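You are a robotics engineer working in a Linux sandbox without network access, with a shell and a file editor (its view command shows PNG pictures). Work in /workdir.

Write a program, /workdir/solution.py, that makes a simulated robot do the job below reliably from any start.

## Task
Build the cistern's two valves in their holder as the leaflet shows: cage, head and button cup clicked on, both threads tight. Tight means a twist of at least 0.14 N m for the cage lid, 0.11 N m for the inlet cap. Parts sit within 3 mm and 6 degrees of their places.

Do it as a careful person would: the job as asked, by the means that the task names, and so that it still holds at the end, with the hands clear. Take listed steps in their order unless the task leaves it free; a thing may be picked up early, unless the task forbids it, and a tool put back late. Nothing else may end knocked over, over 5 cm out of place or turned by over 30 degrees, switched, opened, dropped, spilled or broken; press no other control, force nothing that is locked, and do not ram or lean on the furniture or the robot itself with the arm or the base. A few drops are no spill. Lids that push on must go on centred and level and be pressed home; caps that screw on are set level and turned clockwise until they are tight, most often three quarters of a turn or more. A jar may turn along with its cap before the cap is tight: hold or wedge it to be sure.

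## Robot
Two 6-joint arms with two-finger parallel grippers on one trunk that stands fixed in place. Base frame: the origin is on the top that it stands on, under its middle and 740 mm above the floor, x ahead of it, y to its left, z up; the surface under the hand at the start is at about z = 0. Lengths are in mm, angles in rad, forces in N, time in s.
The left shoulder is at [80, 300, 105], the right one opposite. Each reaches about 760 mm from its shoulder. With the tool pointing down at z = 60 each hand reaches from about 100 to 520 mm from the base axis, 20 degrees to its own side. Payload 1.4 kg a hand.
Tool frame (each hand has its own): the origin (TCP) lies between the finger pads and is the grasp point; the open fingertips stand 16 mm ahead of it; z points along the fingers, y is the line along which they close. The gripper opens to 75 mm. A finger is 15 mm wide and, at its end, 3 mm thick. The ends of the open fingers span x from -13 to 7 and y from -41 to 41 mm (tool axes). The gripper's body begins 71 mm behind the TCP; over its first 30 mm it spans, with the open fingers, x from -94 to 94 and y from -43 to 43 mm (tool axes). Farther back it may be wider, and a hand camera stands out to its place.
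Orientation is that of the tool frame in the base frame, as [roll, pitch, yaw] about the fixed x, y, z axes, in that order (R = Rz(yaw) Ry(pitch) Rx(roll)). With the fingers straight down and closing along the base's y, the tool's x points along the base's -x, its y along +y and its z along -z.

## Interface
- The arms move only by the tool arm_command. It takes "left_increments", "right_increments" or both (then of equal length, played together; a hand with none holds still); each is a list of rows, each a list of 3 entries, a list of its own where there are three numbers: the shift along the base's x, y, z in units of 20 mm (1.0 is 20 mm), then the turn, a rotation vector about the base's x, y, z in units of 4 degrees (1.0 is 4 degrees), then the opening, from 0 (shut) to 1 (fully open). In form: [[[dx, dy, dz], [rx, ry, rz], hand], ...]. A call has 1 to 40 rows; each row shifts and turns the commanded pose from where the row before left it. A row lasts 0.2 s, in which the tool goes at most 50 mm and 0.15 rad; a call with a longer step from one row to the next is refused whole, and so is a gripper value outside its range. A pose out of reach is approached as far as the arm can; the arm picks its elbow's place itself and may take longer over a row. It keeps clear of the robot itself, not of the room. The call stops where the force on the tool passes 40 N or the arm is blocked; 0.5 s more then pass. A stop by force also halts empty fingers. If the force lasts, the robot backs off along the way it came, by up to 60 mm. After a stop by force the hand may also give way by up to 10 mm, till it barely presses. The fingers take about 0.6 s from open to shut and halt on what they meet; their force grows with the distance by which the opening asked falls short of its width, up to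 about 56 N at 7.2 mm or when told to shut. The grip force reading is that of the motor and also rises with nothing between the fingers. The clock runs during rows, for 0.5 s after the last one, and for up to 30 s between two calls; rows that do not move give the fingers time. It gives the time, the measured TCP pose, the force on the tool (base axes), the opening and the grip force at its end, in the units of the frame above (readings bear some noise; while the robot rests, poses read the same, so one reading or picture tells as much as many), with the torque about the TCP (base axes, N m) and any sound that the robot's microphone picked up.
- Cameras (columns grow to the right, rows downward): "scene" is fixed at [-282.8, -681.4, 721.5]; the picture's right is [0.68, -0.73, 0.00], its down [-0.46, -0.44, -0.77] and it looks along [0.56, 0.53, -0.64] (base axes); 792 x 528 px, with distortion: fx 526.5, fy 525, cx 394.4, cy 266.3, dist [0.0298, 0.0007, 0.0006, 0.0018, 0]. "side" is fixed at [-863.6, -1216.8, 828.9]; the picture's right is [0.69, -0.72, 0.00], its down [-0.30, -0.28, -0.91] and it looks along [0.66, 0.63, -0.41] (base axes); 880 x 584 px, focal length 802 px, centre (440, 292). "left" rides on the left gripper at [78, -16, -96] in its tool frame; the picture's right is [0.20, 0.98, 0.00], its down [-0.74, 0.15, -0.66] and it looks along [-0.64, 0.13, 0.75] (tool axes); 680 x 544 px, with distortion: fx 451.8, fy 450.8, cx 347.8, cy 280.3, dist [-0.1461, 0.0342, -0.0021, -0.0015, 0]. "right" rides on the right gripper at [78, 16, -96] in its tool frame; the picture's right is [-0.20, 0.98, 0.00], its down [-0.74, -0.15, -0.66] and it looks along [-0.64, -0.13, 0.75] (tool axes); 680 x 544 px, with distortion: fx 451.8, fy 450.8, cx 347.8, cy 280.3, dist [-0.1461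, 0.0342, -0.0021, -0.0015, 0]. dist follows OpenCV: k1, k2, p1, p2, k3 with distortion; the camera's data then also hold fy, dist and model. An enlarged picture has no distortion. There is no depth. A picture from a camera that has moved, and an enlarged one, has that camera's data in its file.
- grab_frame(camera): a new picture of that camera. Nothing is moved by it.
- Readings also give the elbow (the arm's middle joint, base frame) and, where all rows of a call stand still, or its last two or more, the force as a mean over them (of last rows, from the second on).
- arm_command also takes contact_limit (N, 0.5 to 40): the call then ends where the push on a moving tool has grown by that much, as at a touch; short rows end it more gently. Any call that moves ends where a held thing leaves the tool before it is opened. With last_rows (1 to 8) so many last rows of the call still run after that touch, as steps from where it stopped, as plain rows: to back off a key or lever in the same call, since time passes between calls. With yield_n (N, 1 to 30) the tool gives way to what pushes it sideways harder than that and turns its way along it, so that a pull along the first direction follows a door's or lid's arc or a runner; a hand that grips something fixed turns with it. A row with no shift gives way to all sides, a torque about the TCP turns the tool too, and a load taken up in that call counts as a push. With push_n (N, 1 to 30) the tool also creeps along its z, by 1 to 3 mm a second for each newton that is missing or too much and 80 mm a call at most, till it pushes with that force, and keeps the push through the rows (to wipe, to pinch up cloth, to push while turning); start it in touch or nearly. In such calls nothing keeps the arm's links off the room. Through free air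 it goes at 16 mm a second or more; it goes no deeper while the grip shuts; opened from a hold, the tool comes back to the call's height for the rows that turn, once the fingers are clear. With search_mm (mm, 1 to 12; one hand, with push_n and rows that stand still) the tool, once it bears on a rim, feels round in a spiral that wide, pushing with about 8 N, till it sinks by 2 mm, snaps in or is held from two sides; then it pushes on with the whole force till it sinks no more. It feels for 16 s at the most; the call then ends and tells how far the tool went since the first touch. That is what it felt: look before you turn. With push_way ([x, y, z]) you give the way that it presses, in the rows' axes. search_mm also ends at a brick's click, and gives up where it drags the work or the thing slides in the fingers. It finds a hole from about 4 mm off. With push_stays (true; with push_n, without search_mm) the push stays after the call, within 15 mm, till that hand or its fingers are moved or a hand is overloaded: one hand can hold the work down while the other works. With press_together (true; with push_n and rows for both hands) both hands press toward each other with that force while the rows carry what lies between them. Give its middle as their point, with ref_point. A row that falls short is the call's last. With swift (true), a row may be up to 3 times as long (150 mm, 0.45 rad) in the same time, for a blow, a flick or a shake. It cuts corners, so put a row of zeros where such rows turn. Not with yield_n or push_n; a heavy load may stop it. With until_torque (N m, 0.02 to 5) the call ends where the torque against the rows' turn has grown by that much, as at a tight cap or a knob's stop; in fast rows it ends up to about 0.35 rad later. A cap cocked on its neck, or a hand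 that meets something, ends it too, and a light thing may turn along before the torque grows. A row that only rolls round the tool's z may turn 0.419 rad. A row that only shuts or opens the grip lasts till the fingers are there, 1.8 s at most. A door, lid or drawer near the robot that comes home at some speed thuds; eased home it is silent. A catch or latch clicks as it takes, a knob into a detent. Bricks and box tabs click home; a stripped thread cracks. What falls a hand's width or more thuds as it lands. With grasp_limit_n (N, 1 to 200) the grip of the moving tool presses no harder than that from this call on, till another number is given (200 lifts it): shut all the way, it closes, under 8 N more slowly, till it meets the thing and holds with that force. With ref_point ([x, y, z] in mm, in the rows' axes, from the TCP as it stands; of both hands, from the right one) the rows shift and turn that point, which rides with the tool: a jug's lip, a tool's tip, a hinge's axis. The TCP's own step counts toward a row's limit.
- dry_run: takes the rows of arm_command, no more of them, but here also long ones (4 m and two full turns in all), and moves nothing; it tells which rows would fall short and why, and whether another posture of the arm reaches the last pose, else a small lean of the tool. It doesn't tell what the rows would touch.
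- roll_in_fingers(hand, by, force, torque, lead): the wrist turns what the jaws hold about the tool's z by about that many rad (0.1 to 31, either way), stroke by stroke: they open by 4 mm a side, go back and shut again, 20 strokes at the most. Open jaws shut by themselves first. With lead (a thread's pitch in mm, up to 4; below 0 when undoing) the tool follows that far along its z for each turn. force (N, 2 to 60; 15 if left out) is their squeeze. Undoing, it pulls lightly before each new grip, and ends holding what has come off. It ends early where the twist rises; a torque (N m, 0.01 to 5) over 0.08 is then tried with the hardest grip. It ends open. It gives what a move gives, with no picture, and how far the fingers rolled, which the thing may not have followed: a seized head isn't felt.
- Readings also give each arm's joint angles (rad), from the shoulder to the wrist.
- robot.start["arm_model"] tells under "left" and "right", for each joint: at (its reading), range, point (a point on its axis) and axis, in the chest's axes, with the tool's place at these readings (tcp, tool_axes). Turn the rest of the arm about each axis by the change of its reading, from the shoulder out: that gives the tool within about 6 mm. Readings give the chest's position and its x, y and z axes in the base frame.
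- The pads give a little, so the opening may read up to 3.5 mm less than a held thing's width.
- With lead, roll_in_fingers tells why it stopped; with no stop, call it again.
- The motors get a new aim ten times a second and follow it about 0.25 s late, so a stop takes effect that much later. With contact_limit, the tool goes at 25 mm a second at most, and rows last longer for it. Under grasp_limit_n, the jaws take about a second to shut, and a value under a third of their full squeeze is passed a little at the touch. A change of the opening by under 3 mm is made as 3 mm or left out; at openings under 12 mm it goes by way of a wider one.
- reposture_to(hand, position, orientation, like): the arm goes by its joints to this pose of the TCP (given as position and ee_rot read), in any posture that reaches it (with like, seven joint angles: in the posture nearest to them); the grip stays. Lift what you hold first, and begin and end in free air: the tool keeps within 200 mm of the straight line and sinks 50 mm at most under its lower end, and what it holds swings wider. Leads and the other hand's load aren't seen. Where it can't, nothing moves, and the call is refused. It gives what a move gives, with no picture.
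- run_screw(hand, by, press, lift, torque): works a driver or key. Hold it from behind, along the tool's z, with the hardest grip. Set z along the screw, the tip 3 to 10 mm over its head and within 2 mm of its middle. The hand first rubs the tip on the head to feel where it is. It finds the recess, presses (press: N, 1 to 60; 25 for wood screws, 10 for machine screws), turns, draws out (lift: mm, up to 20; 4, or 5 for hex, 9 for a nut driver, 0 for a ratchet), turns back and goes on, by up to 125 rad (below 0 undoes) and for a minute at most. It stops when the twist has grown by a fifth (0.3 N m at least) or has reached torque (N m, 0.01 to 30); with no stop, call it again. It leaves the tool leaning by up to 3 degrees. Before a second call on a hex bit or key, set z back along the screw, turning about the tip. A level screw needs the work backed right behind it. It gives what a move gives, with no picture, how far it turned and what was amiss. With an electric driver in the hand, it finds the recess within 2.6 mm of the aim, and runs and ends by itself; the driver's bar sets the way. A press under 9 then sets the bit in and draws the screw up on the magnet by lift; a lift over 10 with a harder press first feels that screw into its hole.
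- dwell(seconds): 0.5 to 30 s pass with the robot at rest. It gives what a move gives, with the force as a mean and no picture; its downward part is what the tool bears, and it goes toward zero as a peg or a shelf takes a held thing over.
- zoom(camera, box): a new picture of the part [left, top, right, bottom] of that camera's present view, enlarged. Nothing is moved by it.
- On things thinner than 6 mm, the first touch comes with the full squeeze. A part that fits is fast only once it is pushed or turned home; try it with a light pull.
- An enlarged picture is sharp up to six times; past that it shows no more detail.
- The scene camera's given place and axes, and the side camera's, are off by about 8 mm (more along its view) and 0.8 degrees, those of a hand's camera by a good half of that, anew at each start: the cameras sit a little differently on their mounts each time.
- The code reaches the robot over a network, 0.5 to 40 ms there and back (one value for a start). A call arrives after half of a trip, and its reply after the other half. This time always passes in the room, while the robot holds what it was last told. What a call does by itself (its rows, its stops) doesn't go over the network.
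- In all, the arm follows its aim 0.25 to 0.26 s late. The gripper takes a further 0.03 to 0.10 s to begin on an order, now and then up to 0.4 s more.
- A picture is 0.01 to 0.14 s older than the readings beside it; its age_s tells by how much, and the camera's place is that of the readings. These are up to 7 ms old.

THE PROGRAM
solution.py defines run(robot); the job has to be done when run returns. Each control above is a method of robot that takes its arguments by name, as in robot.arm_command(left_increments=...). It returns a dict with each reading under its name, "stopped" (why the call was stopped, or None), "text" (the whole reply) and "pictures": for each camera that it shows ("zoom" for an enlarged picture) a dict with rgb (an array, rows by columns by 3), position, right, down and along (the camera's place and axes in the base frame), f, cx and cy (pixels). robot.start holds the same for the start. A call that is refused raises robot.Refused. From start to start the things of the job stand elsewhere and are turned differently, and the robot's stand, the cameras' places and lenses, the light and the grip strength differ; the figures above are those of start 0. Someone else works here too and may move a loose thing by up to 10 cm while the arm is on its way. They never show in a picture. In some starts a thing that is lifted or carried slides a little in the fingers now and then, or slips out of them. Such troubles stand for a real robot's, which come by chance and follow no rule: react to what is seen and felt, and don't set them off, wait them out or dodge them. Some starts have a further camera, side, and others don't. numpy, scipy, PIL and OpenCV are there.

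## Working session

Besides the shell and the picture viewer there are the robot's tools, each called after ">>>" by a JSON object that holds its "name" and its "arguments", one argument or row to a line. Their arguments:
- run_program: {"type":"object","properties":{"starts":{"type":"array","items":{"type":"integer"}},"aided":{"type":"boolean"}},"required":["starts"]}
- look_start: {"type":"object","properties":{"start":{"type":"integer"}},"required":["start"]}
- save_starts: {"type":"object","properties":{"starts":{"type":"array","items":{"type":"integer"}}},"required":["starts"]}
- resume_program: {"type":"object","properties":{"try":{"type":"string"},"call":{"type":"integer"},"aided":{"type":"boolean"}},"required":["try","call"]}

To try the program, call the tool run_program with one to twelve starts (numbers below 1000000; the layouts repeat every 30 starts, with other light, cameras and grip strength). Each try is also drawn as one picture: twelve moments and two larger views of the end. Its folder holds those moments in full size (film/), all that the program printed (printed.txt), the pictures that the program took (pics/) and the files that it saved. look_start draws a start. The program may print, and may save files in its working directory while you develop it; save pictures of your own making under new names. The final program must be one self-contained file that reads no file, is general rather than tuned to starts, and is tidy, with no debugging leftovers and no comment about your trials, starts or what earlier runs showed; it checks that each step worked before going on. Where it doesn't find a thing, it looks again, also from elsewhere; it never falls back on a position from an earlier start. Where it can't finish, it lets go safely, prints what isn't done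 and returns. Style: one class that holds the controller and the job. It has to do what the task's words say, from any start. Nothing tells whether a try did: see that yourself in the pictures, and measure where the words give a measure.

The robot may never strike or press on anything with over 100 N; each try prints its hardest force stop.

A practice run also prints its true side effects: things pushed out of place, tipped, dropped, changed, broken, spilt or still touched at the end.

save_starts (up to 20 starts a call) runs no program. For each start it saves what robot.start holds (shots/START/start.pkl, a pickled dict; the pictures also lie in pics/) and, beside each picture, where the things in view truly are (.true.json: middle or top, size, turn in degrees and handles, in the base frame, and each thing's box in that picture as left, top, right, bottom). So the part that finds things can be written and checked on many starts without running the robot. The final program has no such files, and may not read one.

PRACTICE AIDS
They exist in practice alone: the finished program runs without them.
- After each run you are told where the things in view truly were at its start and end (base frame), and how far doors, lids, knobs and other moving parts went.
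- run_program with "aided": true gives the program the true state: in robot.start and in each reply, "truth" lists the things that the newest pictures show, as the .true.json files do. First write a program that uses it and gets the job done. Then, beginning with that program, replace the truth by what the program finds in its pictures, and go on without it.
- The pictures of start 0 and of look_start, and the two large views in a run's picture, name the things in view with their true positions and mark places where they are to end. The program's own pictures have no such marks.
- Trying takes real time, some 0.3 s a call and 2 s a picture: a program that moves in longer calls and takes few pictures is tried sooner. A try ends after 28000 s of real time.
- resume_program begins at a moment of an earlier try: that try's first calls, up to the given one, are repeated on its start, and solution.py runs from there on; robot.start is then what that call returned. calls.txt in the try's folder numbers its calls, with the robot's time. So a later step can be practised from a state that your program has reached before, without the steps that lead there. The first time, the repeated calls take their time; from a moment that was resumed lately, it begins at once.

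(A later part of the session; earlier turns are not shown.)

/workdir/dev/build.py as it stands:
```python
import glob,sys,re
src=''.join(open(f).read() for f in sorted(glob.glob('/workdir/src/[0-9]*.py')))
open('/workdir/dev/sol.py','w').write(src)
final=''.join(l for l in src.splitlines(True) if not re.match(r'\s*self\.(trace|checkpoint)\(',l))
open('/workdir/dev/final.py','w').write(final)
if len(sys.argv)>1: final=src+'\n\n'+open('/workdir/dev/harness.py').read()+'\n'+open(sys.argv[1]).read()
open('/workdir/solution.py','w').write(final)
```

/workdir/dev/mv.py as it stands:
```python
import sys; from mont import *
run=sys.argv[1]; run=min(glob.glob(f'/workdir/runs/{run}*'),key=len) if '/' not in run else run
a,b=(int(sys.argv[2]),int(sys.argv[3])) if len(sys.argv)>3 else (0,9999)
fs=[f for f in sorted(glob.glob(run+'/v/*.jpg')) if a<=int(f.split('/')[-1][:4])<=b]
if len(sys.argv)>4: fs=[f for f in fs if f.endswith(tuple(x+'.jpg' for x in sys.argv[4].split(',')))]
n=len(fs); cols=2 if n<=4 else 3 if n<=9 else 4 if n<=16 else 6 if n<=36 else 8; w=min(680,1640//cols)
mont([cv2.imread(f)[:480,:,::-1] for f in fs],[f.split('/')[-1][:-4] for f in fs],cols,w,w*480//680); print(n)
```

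>>> {"name": "run_program", "arguments": {
  "starts": [240,241,243,245,247,248,251,253,255,258,262,268]
}}

```text
start 240: the program ran to its end; ended at 1346 s after 968 calls; force stops 0; side effects: none; picture: runs/060_start240/film.png
truly, at the start (base frame, mm): large gasket middle [198.0, -135.0, 6.0], turned -62.0 degrees; valve seat middle [247.0, 14.0, 77.0], turned 14.0 degrees; flush seal middle [334.0, 36.0, 8.0], turned -93.0 degrees; lift tube middle [415.0, 126.0, 43.0], turned 67.0 degrees; flush float middle [440.0, 231.0, 18.0], turned -125.0 degrees; full flush ring middle [247.0, 126.0, 11.0], turned -36.0 degrees; half flush stud middle [319.0, 87.0, 16.0], turned 14.0 degrees; inlet riser middle [446.0, -315.0, 16.0], turned 94.0 degrees; height ring middle [278.0, -131.0, 7.0], turned 122.0 degrees; inlet float middle [281.0, -268.0, 24.0], turned -86.0 degrees; inlet diaphragm middle [326.0, -367.0, 14.0], turned 156.0 degrees; valve cage middle [550.0, 87.0, 60.0], turned -113.0 degrees; cage lid middle [147.0, 3.0, 14.0], turned -155.0 degrees; button cup middle [182.0, 286.0, 14.0], turned 56.0 degrees; inlet head middle [468.0, -180.0, 19.0], turned 122.0 degrees; inlet cap middle [181.0, -568.0, 15.0], turned 107.0 degrees
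truly, at the end (base frame, mm): large gasket middle [390.0, -105.0, 46.0], turned -28.0 degrees; valve seat middle [390.0, -105.0, 95.0], turned -2.0 degrees; flush seal middle [390.0, -106.0, 77.0], turned -87.0 degrees; lift tube middle [390.0, -105.0, 128.0], turned 16.0 degrees; flush float middle [390.0, -105.0, 107.0], turned -117.0 degrees; full flush ring middle [390.0, -106.0, 209.0], turned -129.0 degrees; half flush stud middle [390.0, -106.0, 214.0], turned -49.0 degrees; small gasket middle [390.0, -241.0, 45.0], turned 96.0 degrees; inlet riser middle [390.0, -240.0, 114.0], turned -93.0 degrees; height ring middle [390.0, -240.0, 112.0], turned 116.0 degrees; inlet float middle [389.0, -240.0, 143.0], turned -132.0 degrees; inlet diaphragm middle [390.0, -240.0, 232.0], turned 131.0 degrees; valve cage middle [390.0, -105.0, 119.0], turned -150.0 degrees; cage lid middle [390.0, -105.0, 181.0], turned -46.0 degrees; button cup middle [390.0, -105.0, 197.0], turned -22.0 degrees; inlet head middle [390.0, -240.0, 211.0], turned 8.0 degrees
inlet diaphragm: the held thing left the tool
cage lid: the held thing left the tool
cage lid: it cannot be set down with this hold

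start 241: the program ran to its end; ended at 2240 s after 1378 calls; force stops 0; side effects: none; picture: runs/060_start241/film.png
truly, at the start (base frame, mm): large gasket middle [439.0, -8.0, 6.0], turned -25.0 degrees; valve seat middle [575.0, -87.0, 77.0], turned 14.0 degrees; flush seal middle [185.0, -280.0, 8.0], turned 12.0 degrees; lift tube middle [160.0, 65.0, 43.0], turned 37.0 degrees; flush float middle [233.0, -199.0, 18.0], turned 161.0 degrees; full flush ring middle [486.0, -188.0, 11.0], turned -62.0 degrees; half flush stud middle [74.0, -108.0, 16.0], turned 153.0 degrees; small gasket middle [216.0, -353.0, 5.0], turned 52.0 degrees; inlet riser middle [475.0, -504.0, 16.0], turned -174.0 degrees; height ring middle [242.0, -640.0, 7.0], turned -179.0 degrees; inlet float middle [286.0, -279.0, 24.0], turned 101.0 degrees; inlet diaphragm middle [467.0, -756.0, 14.0], turned 159.0 degrees; valve cage middle [204.0, -94.0, 28.0], turned 176.0 degrees; cage lid middle [431.0, 186.0, 14.0], turned 175.0 degrees; button cup middle [327.0, -44.0, 14.0], turned -118.0 degrees; inlet head middle [331.0, -564.0, 19.0], turned -142.0 degrees
truly, at the end (base frame, mm): large gasket middle [390.0, -255.0, 46.0], turned -79.0 degrees; valve seat middle [390.0, -255.0, 95.0], turned -1.0 degrees; flush seal middle [389.0, -256.0, 77.0], turned -142.0 degrees; lift tube middle [390.0, -255.0, 128.0], turned -100.0 degrees; flush float middle [391.0, -254.0, 107.0], turned 174.0 degrees; full flush ring middle [486.0, -188.0, 11.0], turned -62.0 degrees; half flush stud middle [74.0, -108.0, 16.0], turned 153.0 degrees; small gasket middle [390.0, -390.0, 45.0], turned 21.0 degrees; inlet riser middle [390.0, -390.0, 114.0], turned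 88.0 degrees; height ring middle [390.0, -389.0, 112.0], turned -81.0 degrees; inlet float middle [390.0, -389.0, 143.0], turned 30.0 degrees; inlet diaphragm middle [389.0, -392.0, 232.0], turned -95.0 degrees; valve cage middle [390.0, -255.0, 119.0], turned 137.0 degrees; cage lid middle [390.0, -255.0, 181.0], turned -130.0 degrees; button cup middle [806.0, -137.0, 21.0], turned 66.0 degrees; inlet head middle [390.0, -391.0, 211.0], turned 38.0 degrees
inlet riser: stopped in row 5 (right hand): the held thing left the tool; the commanded pose is now the measured one
valve seat: it is not right down
flush seal: it is no longer where it was
flush seal: it is not right down
valve cage: it does not look as expected
inlet diaphragm: it does not look as expected
inlet diaphragm: the held thing left the tool
inlet cap: the held thing left the tool
inlet cap: the held thing left the tool
inlet cap: it is no longer where it was
inlet cap: no hand can take it
inlet cap: it is nowhere to be seen
cage lid: the held thing left the tool
cage lid: the held thing left the tool
cage lid: the held thing left the tool
button cup: the held thing left the tool
button cup: the held thing left the tool
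button cup: it is nowhere to be seen
button cup: no hand can take it
button cup: it is no longer where it was
button cup: it does not look as expected
button cup: it does not look as expected
button cup: no hand can take it
button cup: it is no longer where it was
button cup: it is no longer where it was
button cup: the fingers missed it
button cup: no hand can take it
button cup: the fingers missed it
button cup: no hand can take it
button cup: no hand can take it
button cup: the fingers missed it
button cup: no hand can take it
Stopped: the button cup could not be built in. Not done: button cup, full flush ring, half flush stud

start 243: the program ran to its end; ended at 1293 s after 846 calls; force stops 0; side effects: none; picture: runs/060_start243/film.png
truly, at the start (base frame, mm): large gasket middle [295.0, -40.0, 6.0], turned 132.0 degrees; valve seat middle [543.0, 148.0, 77.0], turned 83.0 degrees; flush seal middle [168.0, -253.0, 8.0], turned -92.0 degrees; lift tube middle [239.0, -250.0, 43.0], turned -3.0 degrees; flush float middle [86.0, -6.0, 18.0], turned 170.0 degrees; full flush ring middle [105.0, -88.0, 11.0], turned 76.0 degrees; half flush stud middle [269.0, 259.0, 16.0], turned -83.0 degrees; small gasket middle [230.0, -184.0, 5.0], turned 126.0 degrees; inlet riser middle [268.0, -463.0, 16.0], turned 145.0 degrees; height ring middle [204.0, -25.0, 7.0], turned 171.0 degrees; inlet float middle [180.0, -566.0, 24.0], turned 122.0 degrees; inlet diaphragm middle [388.0, -539.0, 14.0], turned 10.0 degrees; valve cage middle [368.0, 229.0, 28.0], turned -173.0 degrees; cage lid middle [385.0, 121.0, 14.0], turned -143.0 degrees; button cup middle [285.0, 104.0, 14.0], turned -107.0 degrees; inlet head middle [150.0, -450.0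, 19.0], turned -175.0 degrees
truly, at the end (base frame, mm): large gasket middle [390.0, -155.0, 46.0], turned 105.0 degrees; valve seat middle [390.0, -155.0, 95.0], turned 0.0 degrees; flush seal middle [389.0, -156.0, 77.0], turned -33.0 degrees; lift tube middle [389.0, -156.0, 128.0], turned 48.0 degrees; flush float middle [389.0, -156.0, 107.0], turned -23.0 degrees; full flush ring middle [105.0, -88.0, 11.0], turned 76.0 degrees; half flush stud middle [269.0, 259.0, 16.0], turned -83.0 degrees; small gasket middle [389.0, -290.0, 45.0], turned 0.0 degrees; inlet riser middle [390.0, -290.0, 114.0], turned -90.0 degrees; height ring middle [390.0, -289.0, 112.0], turned 43.0 degrees; inlet float middle [389.0, -290.0, 143.0], turned 156.0 degrees; inlet diaphragm middle [390.0, -290.0, 231.0], turned -111.0 degrees; valve cage middle [390.0, -155.0, 119.0], turned -159.0 degrees; cage lid middle [385.0, 121.0, 14.0], turned -143.0 degrees; button cup middle [285.0, 104.0, 14.0], turned -107.0 degrees; inlet head middle [390.0, -290.0, 211.0], turned -83.0 degrees
small gasket: stopped in row 4 (right hand): the held thing left the tool; the commanded pose is now the measured one
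valve seat: there is no free path
flush seal: the held thing left the tool
flush seal: it does not look as expected
flush seal: it is nowhere to be seen
flush float: the arm cannot get there
valve cage: it is no longer where it was
inlet diaphragm: the held thing left the tool
inlet diaphragm: it is no longer where it was
inlet diaphragm: it is not right down
inlet cap: the held thing left the tool
inlet cap: no hand can take it
inlet cap: no hand can take it
inlet cap: no hand can take it
inlet cap: no hand can take it
inlet cap: no hand can take it
inlet cap: no hand can take it
inlet cap: no hand can take it
inlet cap: no hand can take it
inlet cap: no hand can take it
inlet cap: it is nowhere to be seen
inlet cap: no hand can take it
inlet cap: no hand can take it
inlet cap: no hand can take it
inlet cap: no hand can take it
inlet cap: no hand can take it
inlet cap: no hand can take it
Stopped: the inlet cap could not be built in. Not done: inlet cap, cage lid, button cup, full flush ring, half flush stud

start 245: the program ran to its end; ended at 1447 s after 1116 calls; force stops 0; side effects: none; picture: runs/060_start245/film.png
truly, at the start (base frame, mm): large gasket middle [127.0, 203.0, 6.0], turned 131.0 degrees; valve seat middle [458.0, 235.0, 77.0], turned 177.0 degrees; flush seal middle [246.0, 305.0, 8.0], turned -21.0 degrees; lift tube middle [420.0, 408.0, 43.0], turned 17.0 degrees; flush float middle [156.0, 390.0, 18.0], turned 114.0 degrees; full flush ring middle [331.0, 406.0, 11.0], turned 125.0 degrees; half flush stud middle [198.0, 130.0, 16.0], turned -129.0 degrees; small gasket middle [163.0, 58.0, 5.0], turned -1.0 degrees; inlet riser middle [416.0, -321.0, 16.0], turned 84.0 degrees; height ring middle [197.0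, -249.0, 7.0], turned 97.0 degrees; inlet float middle [113.0, -115.0, 24.0], turned -32.0 degrees; inlet diaphragm middle [250.0, -45.0, 14.0], turned 94.0 degrees; valve cage middle [335.0, 541.0, 28.0], turned 0.0 degrees; cage lid middle [558.0, 491.0, 14.0], turned 162.0 degrees; button cup middle [590.0, 360.0, 14.0], turned 75.0 degrees; inlet head middle [326.0, -171.0, 19.0], turned -167.0 degrees
truly, at the end (base frame, mm): large gasket middle [390.0, 145.0, 46.0], turned 100.0 degrees; valve seat middle [390.0, 145.0, 95.0], turned 179.0 degrees; flush seal middle [390.0, 145.0, 77.0], turned -77.0 degrees; lift tube middle [390.0, 145.0, 128.0], turned -97.0 degrees; flush float middle [391.0, 144.0, 107.0], turned 104.0 degrees; full flush ring middle [390.0, 145.0, 209.0], turned 7.0 degrees; half flush stud middle [390.0, 144.0, 214.0], turned -171.0 degrees; small gasket middle [390.0, 10.0, 45.0], turned -46.0 degrees; inlet riser middle [390.0, 10.0, 114.0], turned 87.0 degrees; height ring middle [390.0, 10.0, 112.0], turned 153.0 degrees; inlet float middle [390.0, 11.0, 143.0], turned 7.0 degrees; inlet diaphragm middle [390.0, 9.0, 232.0], turned -49.0 degrees; valve cage middle [390.0, 145.0, 119.0], turned -176.0 degrees; cage lid middle [390.0, 145.0, 181.0], turned -59.0 degrees; button cup middle [390.0, 145.0, 197.0], turned 63.0 degrees; inlet head middle [390.0, 10.0, 211.0], turned 92.0 degrees
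flush seal: the held thing left the tool
flush seal: the held thing left the tool
flush seal: the held thing left the tool
flush seal: it is no longer where it was
inlet head: it does not look as expected
inlet cap: the fingers missed it
inlet cap: the held thing left the tool
inlet cap: the held thing left the tool
cage lid: the held thing left the tool

start 247: the program ran to its end; ended at 1648 s after 1211 calls; force stops 0; side effects: none; picture: runs/060_start247/film.png
truly, at the start (base frame, mm): large gasket middle [226.0, -100.0, 6.0], turned 43.0 degrees; valve seat middle [61.0, -86.0, 77.0], turned -2.0 degrees; flush seal middle [178.0, -276.0, 8.0], turned -164.0 degrees; lift tube middle [276.0, 52.0, 43.0], turned -175.0 degrees; flush float middle [170.0, -372.0, 18.0], turned 111.0 degrees; full flush ring middle [263.0, -302.0, 11.0], turned -80.0 degrees; half flush stud middle [158.0, -23.0, 16.0], turned 6.0 degrees; small gasket middle [257.0, -420.0, 5.0], turned 167.0 degrees; inlet riser middle [401.0, -594.0, 16.0], turned -112.0 degrees; height ring middle [515.0, -284.0, 7.0], turned -99.0 degrees; inlet float middle [155.0, -664.0, 24.0], turned 45.0 degrees; inlet diaphragm middle [340.0, -497.0, 14.0], turned -129.0 degrees; valve cage middle [380.0, 15.0, 28.0], turned 107.0 degrees; cage lid middle [551.0, -4.0, 14.0], turned -113.0 degrees; button cup middle [144.0, -191.0, 14.0], turned 143.0 degrees; inlet head middle [92.0, -482.0, 19.0], turned 96.0 degrees
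truly, at the end (base frame, mm): large gasket middle [390.0, -255.0, 46.0], turned 46.0 degrees; valve seat middle [390.0, -255.0, 95.0], turned -91.0 degrees; flush seal middle [390.0, -255.0, 77.0], turned -26.0 degrees; lift tube middle [390.0, -256.0, 128.0], turned -161.0 degrees; flush float middle [389.0, -256.0, 107.0], turned -162.0 degrees; full flush ring middle [391.0, -255.0, 209.0], turned -15.0 degrees; half flush stud middle [391.0, -255.0, 214.0], turned -72.0 degrees; small gasket middle [390.0, -390.0, 45.0], turned -143.0 degrees; inlet riser middle [390.0, -390.0, 114.0], turned 87.0 degrees; height ring middle [390.0, -390.0, 112.0], turned -64.0 degrees; inlet float middle [391.0, -390.0, 143.0], turned 145.0 degrees; inlet diaphragm middle [390.0, -390.0, 232.0], turned -179.0 degrees; valve cage middle [390.0, -255.0, 119.0], turned 1.0 degrees; cage lid middle [390.0, -255.0, 181.0], turned 163.0 degrees; button cup middle [390.0, -255.0, 197.0], turned -131.0 degrees; inlet head middle [390.0, -390.0, 211.0], turned -145.0 degrees
inlet riser: it is no longer where it was
inlet riser: it cannot be set down with this hold
inlet riser: there is no free path
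inlet riser: there is no free path
inlet riser: it is not right down
flush seal: the held thing left the tool
flush seal: the held thing left the tool
flush seal: the held thing left the tool
valve cage: it does not look as expected
valve cage: it is no longer where it was
inlet cap: the held thing left the tool
inlet cap: it is no longer where it was
cage lid: the held thing left the tool

start 248: the program ran to its end; ended at 1706 s after 1145 calls; force stops 0; side effects: none; picture: runs/060_start248/film.png
truly, at the start (base frame, mm): large gasket middle [72.0, 116.0, 6.0], turned 91.0 degrees; valve seat middle [380.0, 146.0, 77.0], turned -8.0 degrees; flush seal middle [276.0, -197.0, 8.0], turned -103.0 degrees; lift tube middle [266.0, -90.0, 43.0], turned 165.0 degrees; flush float middle [136.0, -87.0, 18.0], turned 169.0 degrees; full flush ring middle [230.0, 97.0, 11.0], turned -141.0 degrees; half flush stud middle [296.0, 145.0, 16.0], turned 152.0 degrees; small gasket middle [257.0, -340.0, 5.0], turned 24.0 degrees; inlet riser middle [424.0, -533.0, 16.0], turned 88.0 degrees; height ring middle [495.0, -255.0, 7.0], turned -133.0 degrees; inlet float middle [173.0, -293.0, 24.0], turned -136.0 degrees; inlet diaphragm middle [256.0, -446.0, 14.0], turned 83.0 degrees; valve cage middle [557.0, 86.0, 28.0], turned 111.0 degrees; cage lid middle [323.0, 51.0, 14.0], turned -116.0 degrees; button cup middle [204.0, -175.0, 14.0], turned 102.0 degrees; inlet head middle [221.0, -504.0, 19.0], turned -167.0 degrees
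truly, at the end (base frame, mm): large gasket middle [391.0, -155.0, 46.0], turned 9.0 degrees; valve seat middle [390.0, -155.0, 95.0], turned -2.0 degrees; flush seal middle [390.0, -155.0, 77.0], turned -50.0 degrees; lift tube middle [391.0, -155.0, 128.0], turned 72.0 degrees; flush float middle [391.0, -155.0, 107.0], turned 37.0 degrees; full flush ring middle [390.0, -155.0, 209.0], turned 137.0 degrees; half flush stud middle [390.0, -154.0, 214.0], turned 87.0 degrees; small gasket middle [390.0, -290.0, 45.0], turned 70.0 degrees; inlet riser middle [390.0, -290.0, 114.0], turned 87.0 degrees; height ring middle [390.0, -290.0, 112.0], turned 139.0 degrees; inlet float middle [391.0, -291.0, 143.0], turned 87.0 degrees; inlet diaphragm middle [389.0, -290.0, 232.0], turned -3.0 degrees; valve cage middle [390.0, -155.0, 119.0], turned 120.0 degrees; cage lid middle [390.0, -155.0, 181.0], turned -143.0 degrees; button cup middle [390.0, -155.0, 197.0], turned 105.0 degrees; inlet head middle [390.0, -290.0, 211.0], turned -116.0 degrees
inlet riser: it does not look as expected
flush seal: the held thing left the tool
flush seal: it does not show on its place
inlet diaphragm: the held thing left the tool
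inlet diaphragm: it cannot be set down with this hold
inlet cap: the held thing left the tool
inlet cap: the held thing left the tool
inlet cap: the held thing left the tool

start 251: the program ran to its end; ended at 1786 s after 1159 calls; force stops 0; side effects: none; picture: runs/060_start251/film.png
truly, at the start (base frame, mm): large gasket middle [152.0, -218.0, 6.0], turned 173.0 degrees; valve seat middle [194.0, -42.0, 77.0], turned -107.0 degrees; flush seal middle [298.0, 52.0, 8.0], turned -84.0 degrees; lift tube middle [160.0, -119.0, 43.0], turned 67.0 degrees; flush float middle [269.0, -124.0, 18.0], turned -81.0 degrees; full flush ring middle [378.0, 186.0, 11.0], turned -66.0 degrees; half flush stud middle [576.0, 56.0, 16.0], turned -1.0 degrees; small gasket middle [380.0, -601.0, 5.0], turned 47.0 degrees; inlet riser middle [189.0, -455.0, 16.0], turned -106.0 degrees; height ring middle [260.0, -386.0, 7.0], turned 0.0 degrees; inlet float middle [482.0, -338.0, 24.0], turned -51.0 degrees; inlet diaphragm middle [179.0, -323.0, 14.0], turned 121.0 degrees; valve cage middle [481.0, 96.0, 28.0], turned -171.0 degrees; cage lid middle [308.0, 270.0, 14.0], turned -173.0 degrees; button cup middle [139.0, 99.0, 14.0], turned 168.0 degrees; inlet head middle [505.0, -536.0, 19.0], turned -14.0 degrees
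truly, at the end (base frame, mm): large gasket middle [390.0, -155.0, 46.0], turned -157.0 degrees; valve seat middle [391.0, -157.0, 95.0], turned 180.0 degrees; flush seal middle [391.0, -156.0, 78.0], turned 143.0 degrees; lift tube middle [392.0, -157.0, 129.0], turned 112.0 degrees; flush float middle [392.0, -156.0, 108.0], turned -10.0 degrees; full flush ring middle [394.0, -160.0, 210.0], turned -51.0 degrees; half flush stud middle [394.0, -160.0, 215.0], turned -33.0 degrees; small gasket middle [389.0, -290.0, 45.0], turned 132.0 degrees; inlet riser middle [390.0, -290.0, 114.0], turned 91.0 degrees; height ring middle [390.0, -289.0, 112.0], turned -16.0 degrees; inlet float middle [391.0, -289.0, 143.0], turned -81.0 degrees; inlet diaphragm middle [390.0, -290.0, 232.0], turned -156.0 degrees; valve cage middle [392.0, -157.0, 120.0], turned -173.0 degrees; cage lid middle [393.0, -159.0, 182.0], turned 146.0 degrees; button cup middle [393.0, -159.0, 198.0], turned 94.0 degrees; inlet head middle [390.0, -290.0, 211.0], turned -6.0 degrees
flush seal: the held thing left the tool
flush seal: stopped in row 9 (right hand): the held thing left the tool; the commanded pose is now the measured one
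valve cage: stopped in row 4 (right hand): the held thing left the tool; the commanded pose is now the measured one
inlet cap: the held thing left the tool
inlet cap: stopped in row 31 (left hand): the held thing left the tool; the commanded pose is now the measured one
cage lid: the held thing left the tool
cage lid: it is nowhere to be seen
cage lid: it does not look as expected
cage lid: the held thing left the tool
cage lid: the held thing left the tool
cage lid: it cannot be set down with this hold

start 253: the program ran to its end; ended at 882 s after 561 calls; force stops 0; side effects: none; picture: runs/060_start253/film.png
truly, at the start (base frame, mm): large gasket middle [236.0, -257.0, 6.0], turned 22.0 degrees; valve seat middle [104.0, 53.0, 77.0], turned -75.0 degrees; flush seal middle [221.0, -139.0, 8.0], turned -19.0 degrees; lift tube middle [235.0, -4.0, 43.0], turned -112.0 degrees; flush float middle [171.0, 232.0, 18.0], turned -178.0 degrees; full flush ring middle [388.0, 352.0, 11.0], turned -171.0 degrees; half flush stud middle [250.0, 231.0, 16.0], turned 35.0 degrees; small gasket middle [101.0, -85.0, 5.0], turned -120.0 degrees; inlet riser middle [423.0, -161.0, 16.0], turned 174.0 degrees; height ring middle [170.0, -56.0, 7.0], turned -167.0 degrees; inlet float middle [380.0, -493.0, 24.0], turned -129.0 degrees; inlet diaphragm middle [203.0, -348.0, 14.0], turned 107.0 degrees; valve cage middle [458.0, 182.0, 60.0], turned -68.0 degrees; cage lid middle [437.0, 8.0, 14.0], turned -91.0 degrees; button cup middle [86.0, 140.0, 14.0], turned -10.0 degrees; inlet head middle [263.0, -554.0, 19.0], turned -81.0 degrees
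truly, at the end (base frame, mm): large gasket middle [340.0, -55.0, 46.0], turned 95.0 degrees; valve seat middle [340.0, -55.0, 95.0], turned -89.0 degrees; flush seal middle [266.0, 25.0, 15.0], turned -124.0 degrees; lift tube middle [235.0, -4.0, 43.0], turned -112.0 degrees; flush float middle [171.0, 232.0, 18.0], turned -178.0 degrees; full flush ring middle [388.0, 352.0, 11.0], turned -171.0 degrees; half flush stud middle [250.0, 231.0, 16.0], turned 35.0 degrees; small gasket middle [340.0, -190.0, 45.0], turned -62.0 degrees; inlet riser middle [340.0, -190.0, 114.0], turned 87.0 degrees; height ring middle [340.0, -190.0, 112.0], turned 109.0 degrees; inlet float middle [380.0, -493.0, 24.0], turned -129.0 degrees; inlet diaphragm middle [203.0, -348.0, 14.0], turned 107.0 degrees; valve cage middle [458.0, 182.0, 60.0], turned -68.0 degrees; cage lid middle [437.0, 8.0, 14.0], turned -91.0 degrees; button cup middle [86.0, 140.0, 14.0], turned -10.0 degrees; inlet head middle [263.0, -554.0, 19.0], turned -81.0 degrees
inlet riser: it is not right down
valve seat: stopped in row 5 (right hand): the held thing left the tool; the commanded pose is now the measured one
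flush seal: the held thing left the tool
flush seal: no hand can take it
flush seal: it is nowhere to be seen
flush seal: no hand can take it
flush seal: it is nowhere to be seen
flush seal: no hand can take it
flush seal: it does not look as expected
flush seal: no hand can take it
flush seal: it is nowhere to be seen
flush seal: the hand does not get there
flush seal: no hand can take it
flush seal: there is no free place to look from
flush seal: it is nowhere to be seen
flush seal: it is no longer where it was
flush seal: it does not look as expected
flush seal: no hand can take it
flush seal: it is nowhere to be seen
Stopped: the flush seal could not be built in. Not done: flush seal, lift tube, inlet float, flush float, inlet head, valve cage, inlet diaphragm, inlet cap, cage lid, button cup, full flush ring, half flush stud

start 255: the program ran to its end; ended at 1716 s after 1061 calls; force stops 0; side effects: none; picture: runs/060_start255/film.png
truly, at the start (base frame, mm): large gasket middle [211.0, -236.0, 6.0], turned 123.0 degrees; valve seat middle [295.0, 66.0, 77.0], turned -155.0 degrees; flush seal middle [332.0, -568.0, 8.0], turned 155.0 degrees; lift tube middle [474.0, -14.0, 43.0], turned 93.0 degrees; full flush ring middle [260.0, -32.0, 11.0], turned -22.0 degrees; half flush stud middle [486.0, -153.0, 16.0], turned 15.0 degrees; small gasket middle [150.0, -148.0, 5.0], turned 29.0 degrees; inlet riser middle [253.0, -590.0, 16.0], turned 174.0 degrees; height ring middle [54.0, -558.0, 7.0], turned 133.0 degrees; inlet float middle [476.0, -311.0, 24.0], turned 1.0 degrees; inlet diaphragm middle [317.0, -305.0, 14.0], turned -83.0 degrees; valve cage middle [411.0, 194.0, 28.0], turned 5.0 degrees; cage lid middle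 [494.0, 109.0, 14.0], turned -170.0 degrees; button cup middle [40.0, -108.0, 14.0], turned 101.0 degrees; inlet head middle [120.0, -437.0, 19.0], turned 109.0 degrees; inlet cap middle [393.0, -696.0, 15.0], turned 158.0 degrees
truly, at the end (base frame, mm): large gasket middle [389.0, -255.0, 46.0], turned 46.0 degrees; valve seat middle [390.0, -255.0, 95.0], turned -180.0 degrees; flush seal middle [391.0, -255.0, 77.0], turned 170.0 degrees; lift tube middle [391.0, -255.0, 128.0], turned 63.0 degrees; flush float middle [391.0, -256.0, 107.0], turned 138.0 degrees; full flush ring middle [260.0, -32.0, 11.0], turned -22.0 degrees; half flush stud middle [486.0, -153.0, 16.0], turned 15.0 degrees; small gasket middle [390.0, -390.0, 45.0], turned -134.0 degrees; inlet riser middle [393.0, -387.0, 115.0], turned 90.0 degrees; height ring middle [393.0, -386.0, 113.0], turned -105.0 degrees; inlet float middle [394.0, -385.0, 144.0], turned -45.0 degrees; inlet diaphragm middle [399.0, -381.0, 232.0], turned -108.0 degrees; valve cage middle [390.0, -255.0, 119.0], turned -127.0 degrees; cage lid middle [518.0, -249.0, 17.0], turned -178.0 degrees; button cup middle [40.0, -108.0, 14.0], turned 101.0 degrees; inlet head middle [396.0, -382.0, 212.0], turned -86.0 degrees
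inlet head: the held thing left the tool
inlet cap: the held thing left the tool
inlet cap: no hand can take it
cage lid: the held thing left the tool
cage lid: it is nowhere to be seen
cage lid: it is nowhere to be seen
cage lid: it is nowhere to be seen
cage lid: it is nowhere to be seen
cage lid: it is nowhere to be seen
cage lid: it is nowhere to be seen
cage lid: no hand can take it
cage lid: no hand can take it
cage lid: no hand can take it
cage lid: no hand can take it
cage lid: no hand can take it
cage lid: no hand can take it
cage lid: no hand can take it
cage lid: no hand can take it
cage lid: no hand can take it
cage lid: no hand can take it
Stopped: the cage lid could not be built in. Not done: cage lid, button cup, full flush ring, half flush stud

start 258: the program ran to its end; ended at 1754 s after 1218 calls; force stops 0; side effects: none; picture: runs/060_start258/film.png
truly, at the start (base frame, mm): large gasket middle [258.0, -71.0, 6.0], turned 53.0 degrees; valve seat middle [336.0, 341.0, 83.0], turned -83.0 degrees; flush seal middle [477.0, 155.0, 8.0], turned 141.0 degrees; lift tube middle [282.0, 36.0, 43.0], turned 139.0 degrees; flush float middle [160.0, 507.0, 18.0], turned -104.0 degrees; full flush ring middle [631.0, 360.0, 11.0], turned 140.0 degrees; half flush stud middle [285.0, 408.0, 16.0], turned -99.0 degrees; small gasket middle [146.0, 100.0, 5.0], turned -138.0 degrees; inlet riser middle [465.0, -296.0, 16.0], turned 167.0 degrees; height ring middle [494.0, 10.0, 7.0], turned -20.0 degrees; inlet float middle [144.0, -4.0, 24.0], turned 36.0 degrees; inlet diaphragm middle [92.0, -92.0, 14.0], turned -53.0 degrees; valve cage middle [380.0, 580.0, 28.0], turned 122.0 degrees; cage lid middle [165.0, 184.0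, 14.0], turned 20.0 degrees; button cup middle [216.0, 393.0, 14.0], turned -50.0 degrees; inlet head middle [276.0, -190.0, 19.0], turned 166.0 degrees
truly, at the end (base frame, mm): large gasket middle [390.0, 145.0, 46.0], turned 100.0 degrees; valve seat middle [390.0, 145.0, 95.0], turned 180.0 degrees; flush seal middle [390.0, 146.0, 77.0], turned -158.0 degrees; lift tube middle [390.0, 145.0, 128.0], turned -154.0 degrees; flush float middle [390.0, 144.0, 107.0], turned -156.0 degrees; full flush ring middle [390.0, 146.0, 209.0], turned 69.0 degrees; half flush stud middle [390.0, 146.0, 214.0], turned -111.0 degrees; small gasket middle [390.0, 10.0, 45.0], turned 144.0 degrees; inlet riser middle [390.0, 10.0, 114.0], turned 177.0 degrees; height ring middle [390.0, 9.0, 112.0], turned -60.0 degrees; inlet float middle [389.0, 9.0, 143.0], turned -49.0 degrees; inlet diaphragm middle [390.0, 10.0, 232.0], turned -19.0 degrees; valve cage middle [390.0, 145.0, 119.0], turned -141.0 degrees; cage lid middle [390.0, 145.0, 181.0], turned -22.0 degrees; button cup middle [390.0, 145.0, 197.0], turned 112.0 degrees; inlet head middle [390.0, 10.0, 211.0], turned 94.0 degrees
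inlet riser: it does not look as expected
valve seat: it is nowhere to be seen
valve seat: it is nowhere to be seen
valve seat: it does not look as expected
inlet diaphragm: the held thing left the tool
inlet diaphragm: it is not right down
inlet diaphragm: the held thing left the tool
inlet cap: the held thing left the tool
inlet cap: the held thing left the tool
cage lid: the held thing left the tool
cage lid: it cannot be set down with this hold
button cup: the held thing left the tool
button cup: no hand can take it
button cup: no hand can take it

start 262: the program ran to its end; ended at 614 s after 440 calls; force stops 0; side effects: none; picture: runs/060_start262/film.png
truly, at the start (base frame, mm): large gasket middle [184.0, 105.0, 6.0], turned 58.0 degrees; valve seat middle [539.0, 203.0, 41.0], turned 78.0 degrees; flush seal middle [332.0, 283.0, 8.0], turned 71.0 degrees; lift tube middle [259.0, 0.0, 43.0], turned -16.0 degrees; flush float middle [391.0, 442.0, 18.0], turned -72.0 degrees; full flush ring middle [207.0, 445.0, 11.0], turned 158.0 degrees; half flush stud middle [312.0, 521.0, 16.0], turned 119.0 degrees; small gasket middle [290.0, 372.0, 5.0], turned -73.0 degrees; inlet riser middle [500.0, -79.0, 16.0], turned -16.0 degrees; height ring middle [151.0, -25.0, 7.0], turned -47.0 degrees; inlet float middle [263.0, -78.0, 24.0], turned 50.0 degrees; inlet diaphragm middle [429.0, -276.0, 14.0], turned -95.0 degrees; valve cage middle [531.0, 345.0, 28.0], turned -143.0 degrees; cage lid middle [276.0, 127.0, 14.0], turned -114.0 degrees; button cup middle [517.0, 464.0, 14.0], turned 151.0 degrees; inlet head middle [468.0, 114.0, 19.0], turned -170.0 degrees
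truly, at the end (base frame, mm): large gasket middle [390.0, 146.0, 47.0], turned 154.0 degrees; valve seat middle [533.0, 197.0, 44.0], turned 73.0 degrees; flush seal middle [332.0, 283.0, 8.0], turned 71.0 degrees; lift tube middle [259.0, 0.0, 43.0], turned -16.0 degrees; flush float middle [391.0, 442.0, 18.0], turned -72.0 degrees; full flush ring middle [207.0, 445.0, 11.0], turned 158.0 degrees; half flush stud middle [312.0, 521.0, 16.0], turned 119.0 degrees; small gasket middle [390.0, 10.0, 45.0], turned 166.0 degrees; inlet riser middle [474.0, 129.0, 48.0], turned -166.0 degrees; height ring middle [151.0, -25.0, 7.0], turned -47.0 degrees; inlet float middle [263.0, -78.0, 24.0], turned 50.0 degrees; inlet diaphragm middle [429.0, -276.0, 14.0], turned -95.0 degrees; valve cage middle [531.0, 345.0, 28.0], turned -143.0 degrees; cage lid middle [276.0, 127.0, 14.0], turned -114.0 degrees; button cup middle [517.0, 464.0, 14.0], turned 151.0 degrees; inlet head middle [467.0, 112.0, 19.0], turned -170.0 degrees
inlet riser: the arm cannot get there
inlet riser: there is no free path
inlet riser: it is no longer where it was
inlet riser: the place to go to is taken
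inlet riser: it is no longer where it was
inlet riser: it is no longer where it was
inlet riser: it does not look as expected
inlet riser: it is no longer where it was
inlet riser: it is no longer where it was
inlet riser: it does not go on
inlet riser: it does not look as expected
inlet riser: it is nowhere to be seen
inlet riser: it is nowhere to be seen
inlet riser: it does not look as expected
inlet riser: it does not look as expected
inlet riser: it is nowhere to be seen
inlet riser: it does not look as expected
Stopped: the inlet riser could not be built in. Not done: inlet riser, valve seat, height ring, flush seal, lift tube, inlet float, flush float, inlet head, valve cage, inlet diaphragm, inlet cap, cage lid, button cup, full flush ring, half flush stud

start 268: the program ran to its end; ended at 1732 s after 996 calls; force stops 0; side effects: none; picture: runs/060_start268/film.png
truly, at the start (base frame, mm): large gasket middle [139.0, 69.0, 6.0], turned -174.0 degrees; valve seat middle [185.0, 355.0, 77.0], turned 97.0 degrees; flush seal middle [485.0, 45.0, 8.0], turned -8.0 degrees; lift tube middle [182.0, 145.0, 43.0], turned -12.0 degrees; flush float middle [306.0, 524.0, 18.0], turned 36.0 degrees; full flush ring middle [270.0, 625.0, 11.0], turned -32.0 degrees; half flush stud middle [304.0, 368.0, 16.0], turned -150.0 degrees; small gasket middle [492.0, 174.0, 5.0], turned 177.0 degrees; inlet riser middle [238.0, -41.0, 16.0], turned -82.0 degrees; height ring middle [241.0, 96.0, 7.0], turned 156.0 degrees; inlet float middle [262.0, -90.0, 24.0], turned -77.0 degrees; inlet diaphragm middle [354.0, -112.0, 14.0], turned -142.0 degrees; valve cage middle [481.0, 571.0, 28.0], turned 59.0 degrees; cage lid middle [124.0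, 440.0, 14.0], turned 153.0 degrees; button cup middle [270.0, 271.0, 14.0], turned -13.0 degrees; inlet head middle [102.0, -53.0, 19.0], turned 157.0 degrees
truly, at the end (base frame, mm): large gasket middle [390.0, 245.0, 46.0], turned -148.0 degrees; valve seat middle [390.0, 245.0, 95.0], turned 1.0 degrees; flush seal middle [390.0, 245.0, 77.0], turned -25.0 degrees; lift tube middle [390.0, 246.0, 128.0], turned 2.0 degrees; flush float middle [390.0, 246.0, 107.0], turned 20.0 degrees; full flush ring middle [270.0, 625.0, 11.0], turned -32.0 degrees; half flush stud middle [304.0, 368.0, 16.0], turned -150.0 degrees; small gasket middle [390.0, 110.0, 45.0], turned 154.0 degrees; inlet riser middle [390.0, 110.0, 114.0], turned 88.0 degrees; height ring middle [390.0, 109.0, 112.0], turned -131.0 degrees; inlet float middle [390.0, 110.0, 143.0], turned -35.0 degrees; inlet diaphragm middle [390.0, 111.0, 232.0], turned -167.0 degrees; valve cage middle [390.0, 245.0, 119.0], turned 121.0 degrees; cage lid middle [124.0, 440.0, 14.0], turned 153.0 degrees; button cup middle [270.0, 271.0, 14.0], turned -13.0 degrees; inlet head middle [390.0, 110.0, 211.0], turned -43.0 degrees
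valve cage: it is no longer where it was
inlet diaphragm: the held thing left the tool
inlet cap: the fingers missed it
inlet cap: the held thing left the tool
inlet cap: it is nowhere to be seen
inlet cap: no hand can take it
inlet cap: it is nowhere to be seen
inlet cap: the fingers missed it
inlet cap: it is nowhere to be seen
inlet cap: it does not look as expected
inlet cap: no hand can take it
inlet cap: it is nowhere to be seen
inlet cap: no hand can take it
inlet cap: it does not look as expected
inlet cap: it is nowhere to be seen
inlet cap: no hand can take it
inlet cap: no hand can take it
inlet cap: no hand can take it
inlet cap: no hand can take it
Stopped: the inlet cap could not be built in. Not done: inlet cap, cage lid, button cup, full flush ring, half flush stud
```

```bash
cd /workdir; cd runs; grep -vE "^[0-9]+ +(lower|look|way|view)" 060_start262/out.txt | awk '/CHECKPOINT small gasket/{f=1} f' | cut -c1-170 | head -48
```

```text
73 CHECKPOINT small gasket t97 c14
73 plan inlet riser cost 4.7 right h70 t-60 open 50 rest (array([238., 248.]), array([-0.7, -0.7, -0.1]))
83 gripped 24.80 26.20 38.80
85  held r 0.85 dg 0.3d 0.7 
87  held r 0.87 dg 0.0d 0.1 
94 DRY left hand would fall short: (row 5: the arm would meet the other arm; short by 5.0 mm and 0.244 rad; no clear 
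94 plan inlet riser cost 1.2 left h67 t65 open 50 rest None
104 gripped 24.80 26.20 37.20
106  held l 0.73 dg 4.0d 1.1 
109  held l 0.65 rz 0.81 dg 4.1d 0.4 off 0.5d -1.0 2.4 52.3
116  held l 0.70 rz 0.73 dg 0.1d 0.2 off 0.1d 1.3 0.9 35.1
121  held l 0.69 rz 0.77 dg 0.5d 0.1 off 0.1d 1.1 0.2 35.4
124  held l 0.69 rz 0.74 dg 0.6d 0.2 off 0.2d 1.1 -0.3 35.3
132  held l 0.71 rz 0.78 dg 0.3d 0.3 off 0.2d 1.1 -0.7 29.2
140  held l 0.69 rz 0.75 dg 1.2d 1.3 off 0.5d 0.8 -1.0 28.8
148  held l 0.65 rz 0.76 dg 1.9d 2.5 off 2.2d -0.9 1.8 21.9
151   press 4.50 -0.56 [-5.2  3.6  8.4]
152   press 8.50 -2.46 [-4.8  3.8 14. ]
154 down 1.27 0.00
155 TEXT left hand out of reach, approached as far as the arm can: row 1 (row 1: the arm can't take that pose from this posture; short by 0.0 mm and 0.052 rad)
156 SETBACK inlet riser the arm cannot get there
157 SETBACK inlet riser there is no free path
164 plan inlet riser cost 1.1 right h117 t56 open 45 rest None
166 SETBACK inlet riser it is no longer where it was
166 plan inlet riser cost 1.3 left h116 t44 open 45 rest None
169 SETBACK inlet riser the place to go to is taken
169 plan inlet riser cost 1.4 right h136 t44 open 45 rest None
171 SETBACK inlet riser it is no longer where it was
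171 plan inlet riser cost 1.5 right h117 t56 open 45 rest None
173 SETBACK inlet riser it is no longer where it was
173 plan inlet riser cost 1.2 right h97 t56 open 45 rest None
175 forget inlet riser True
175 SETBACK inlet riser it does not look as expected
177 plan inlet riser cost 1.3 right h117 t56 open 45 rest None
179 SETBACK inlet riser it is no longer where it was
180 plan inlet riser cost 1.2 right h117 t50 open 45 rest None
185 SETBACK inlet riser it is no longer where it was
185 plan inlet riser cost 1.2 right h117 t50 open 45 rest None
193 gripped 19.60 21.00 38.30
195  held r 0.18 dg 0.0d 0.0 
198  held r 0.18 lz 0.18 dg 0.0d 0.0 off 0.3d -2.0 -1.1 56.9
201  held r 0.18 lz 0.18 dg 0.0d 0.0 off 0.7d -3.2 -1.3 55.7
209  held r 0.36 lz 0.20 dg 0.0d 0.0 off 3.0d 11.9 7.2 48.6
217  held r 0.35 lz 0.45 dg 0.0d 0.0 off 3.7d 15.1 10.5 48.1
225  held r 0.34 lz 0.34 dg 0.0d 0.0 off 3.9d 16.2 11.5 47.9
233  held r 0.21 lz 0.36 dg 0.0d 0.0 off 5.8d 23.0 16.0 47.2
241  held r 0.21 lz 0.32 dg 0.0d 0.0 off 6.2d 25.1 16.8 47.3
249  held r 0.20 lz 0.37 dg 0.0d 0.0 off 6.2d 24.2 16.8 46.9
```

```bash
cd /workdir/dev; grep -E "lower" ../runs/060_start262/out.txt | head -22 | cut -c1-70 | paste - - ; python mv.py 060_start262 104 198; cat lg.py
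```

```text
39   lower 0 [0.6 0.7 2.5] 7.00	40   lower 0 [0.6 0.2 1.4] 7.00
41   lower 4 [0.1 0.9 1. ] 7.00	66   lower 0 [ 0.1 -0.6  2.4] 8.00
67   lower 0 [-0.   0.2  2.1] 8.00	68   lower 4 [-0.1 -0.6  0.6] 8.00
149   lower 0 [-0.5 -0.7 12.5] 24.80	150   lower 0 [-0.7  0.2  0.7] 24.80
250   lower 0 [ 16.3 -21.8  47.6] 19.20	302   lower 0 [ 0.4  1.3 19.9] 19.20
303   lower 0 [ 2.  -1.  19.4] 19.20	304   lower 4 [-11.1   8.1   6.3] 19.20
31
import sys,pickle,glob
from sol import *
np.set_printoptions(precision=1,suppress=True,linewidth=200)
run=min(glob.glob(f'/workdir/runs/{sys.argv[1]}*'),key=len); a,b=int(sys.argv[2]),int(sys.argv[3])
for l in pickle.load(open(run+'/log.pkl','rb')):
    if a<=l['n']<=b:
        r=l['r']; k=l['args']
        if l['control']!='arm_command': print(l['n'],l['control'],k.get('camera')); continue
        h='left' if 'left_increments' in k else 'right'; rows=k[h+'_increments']
        aim=forward(h,l['aim'][h]); p=np.array(r[h+'_position'])
        print(l['n'],'/'.join(l['where'][-4:-1]),h[0],len(rows),'pos',p,'aim-pos',aim[:3,3]-p,'F',np.array(r[h+'_ft_force']),'w %.1f/%.0f g%.0f'%(r[h+'_width'],rows[-1][2]*75,r[h+'_grip_force']),r['stopped'] or '')
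```

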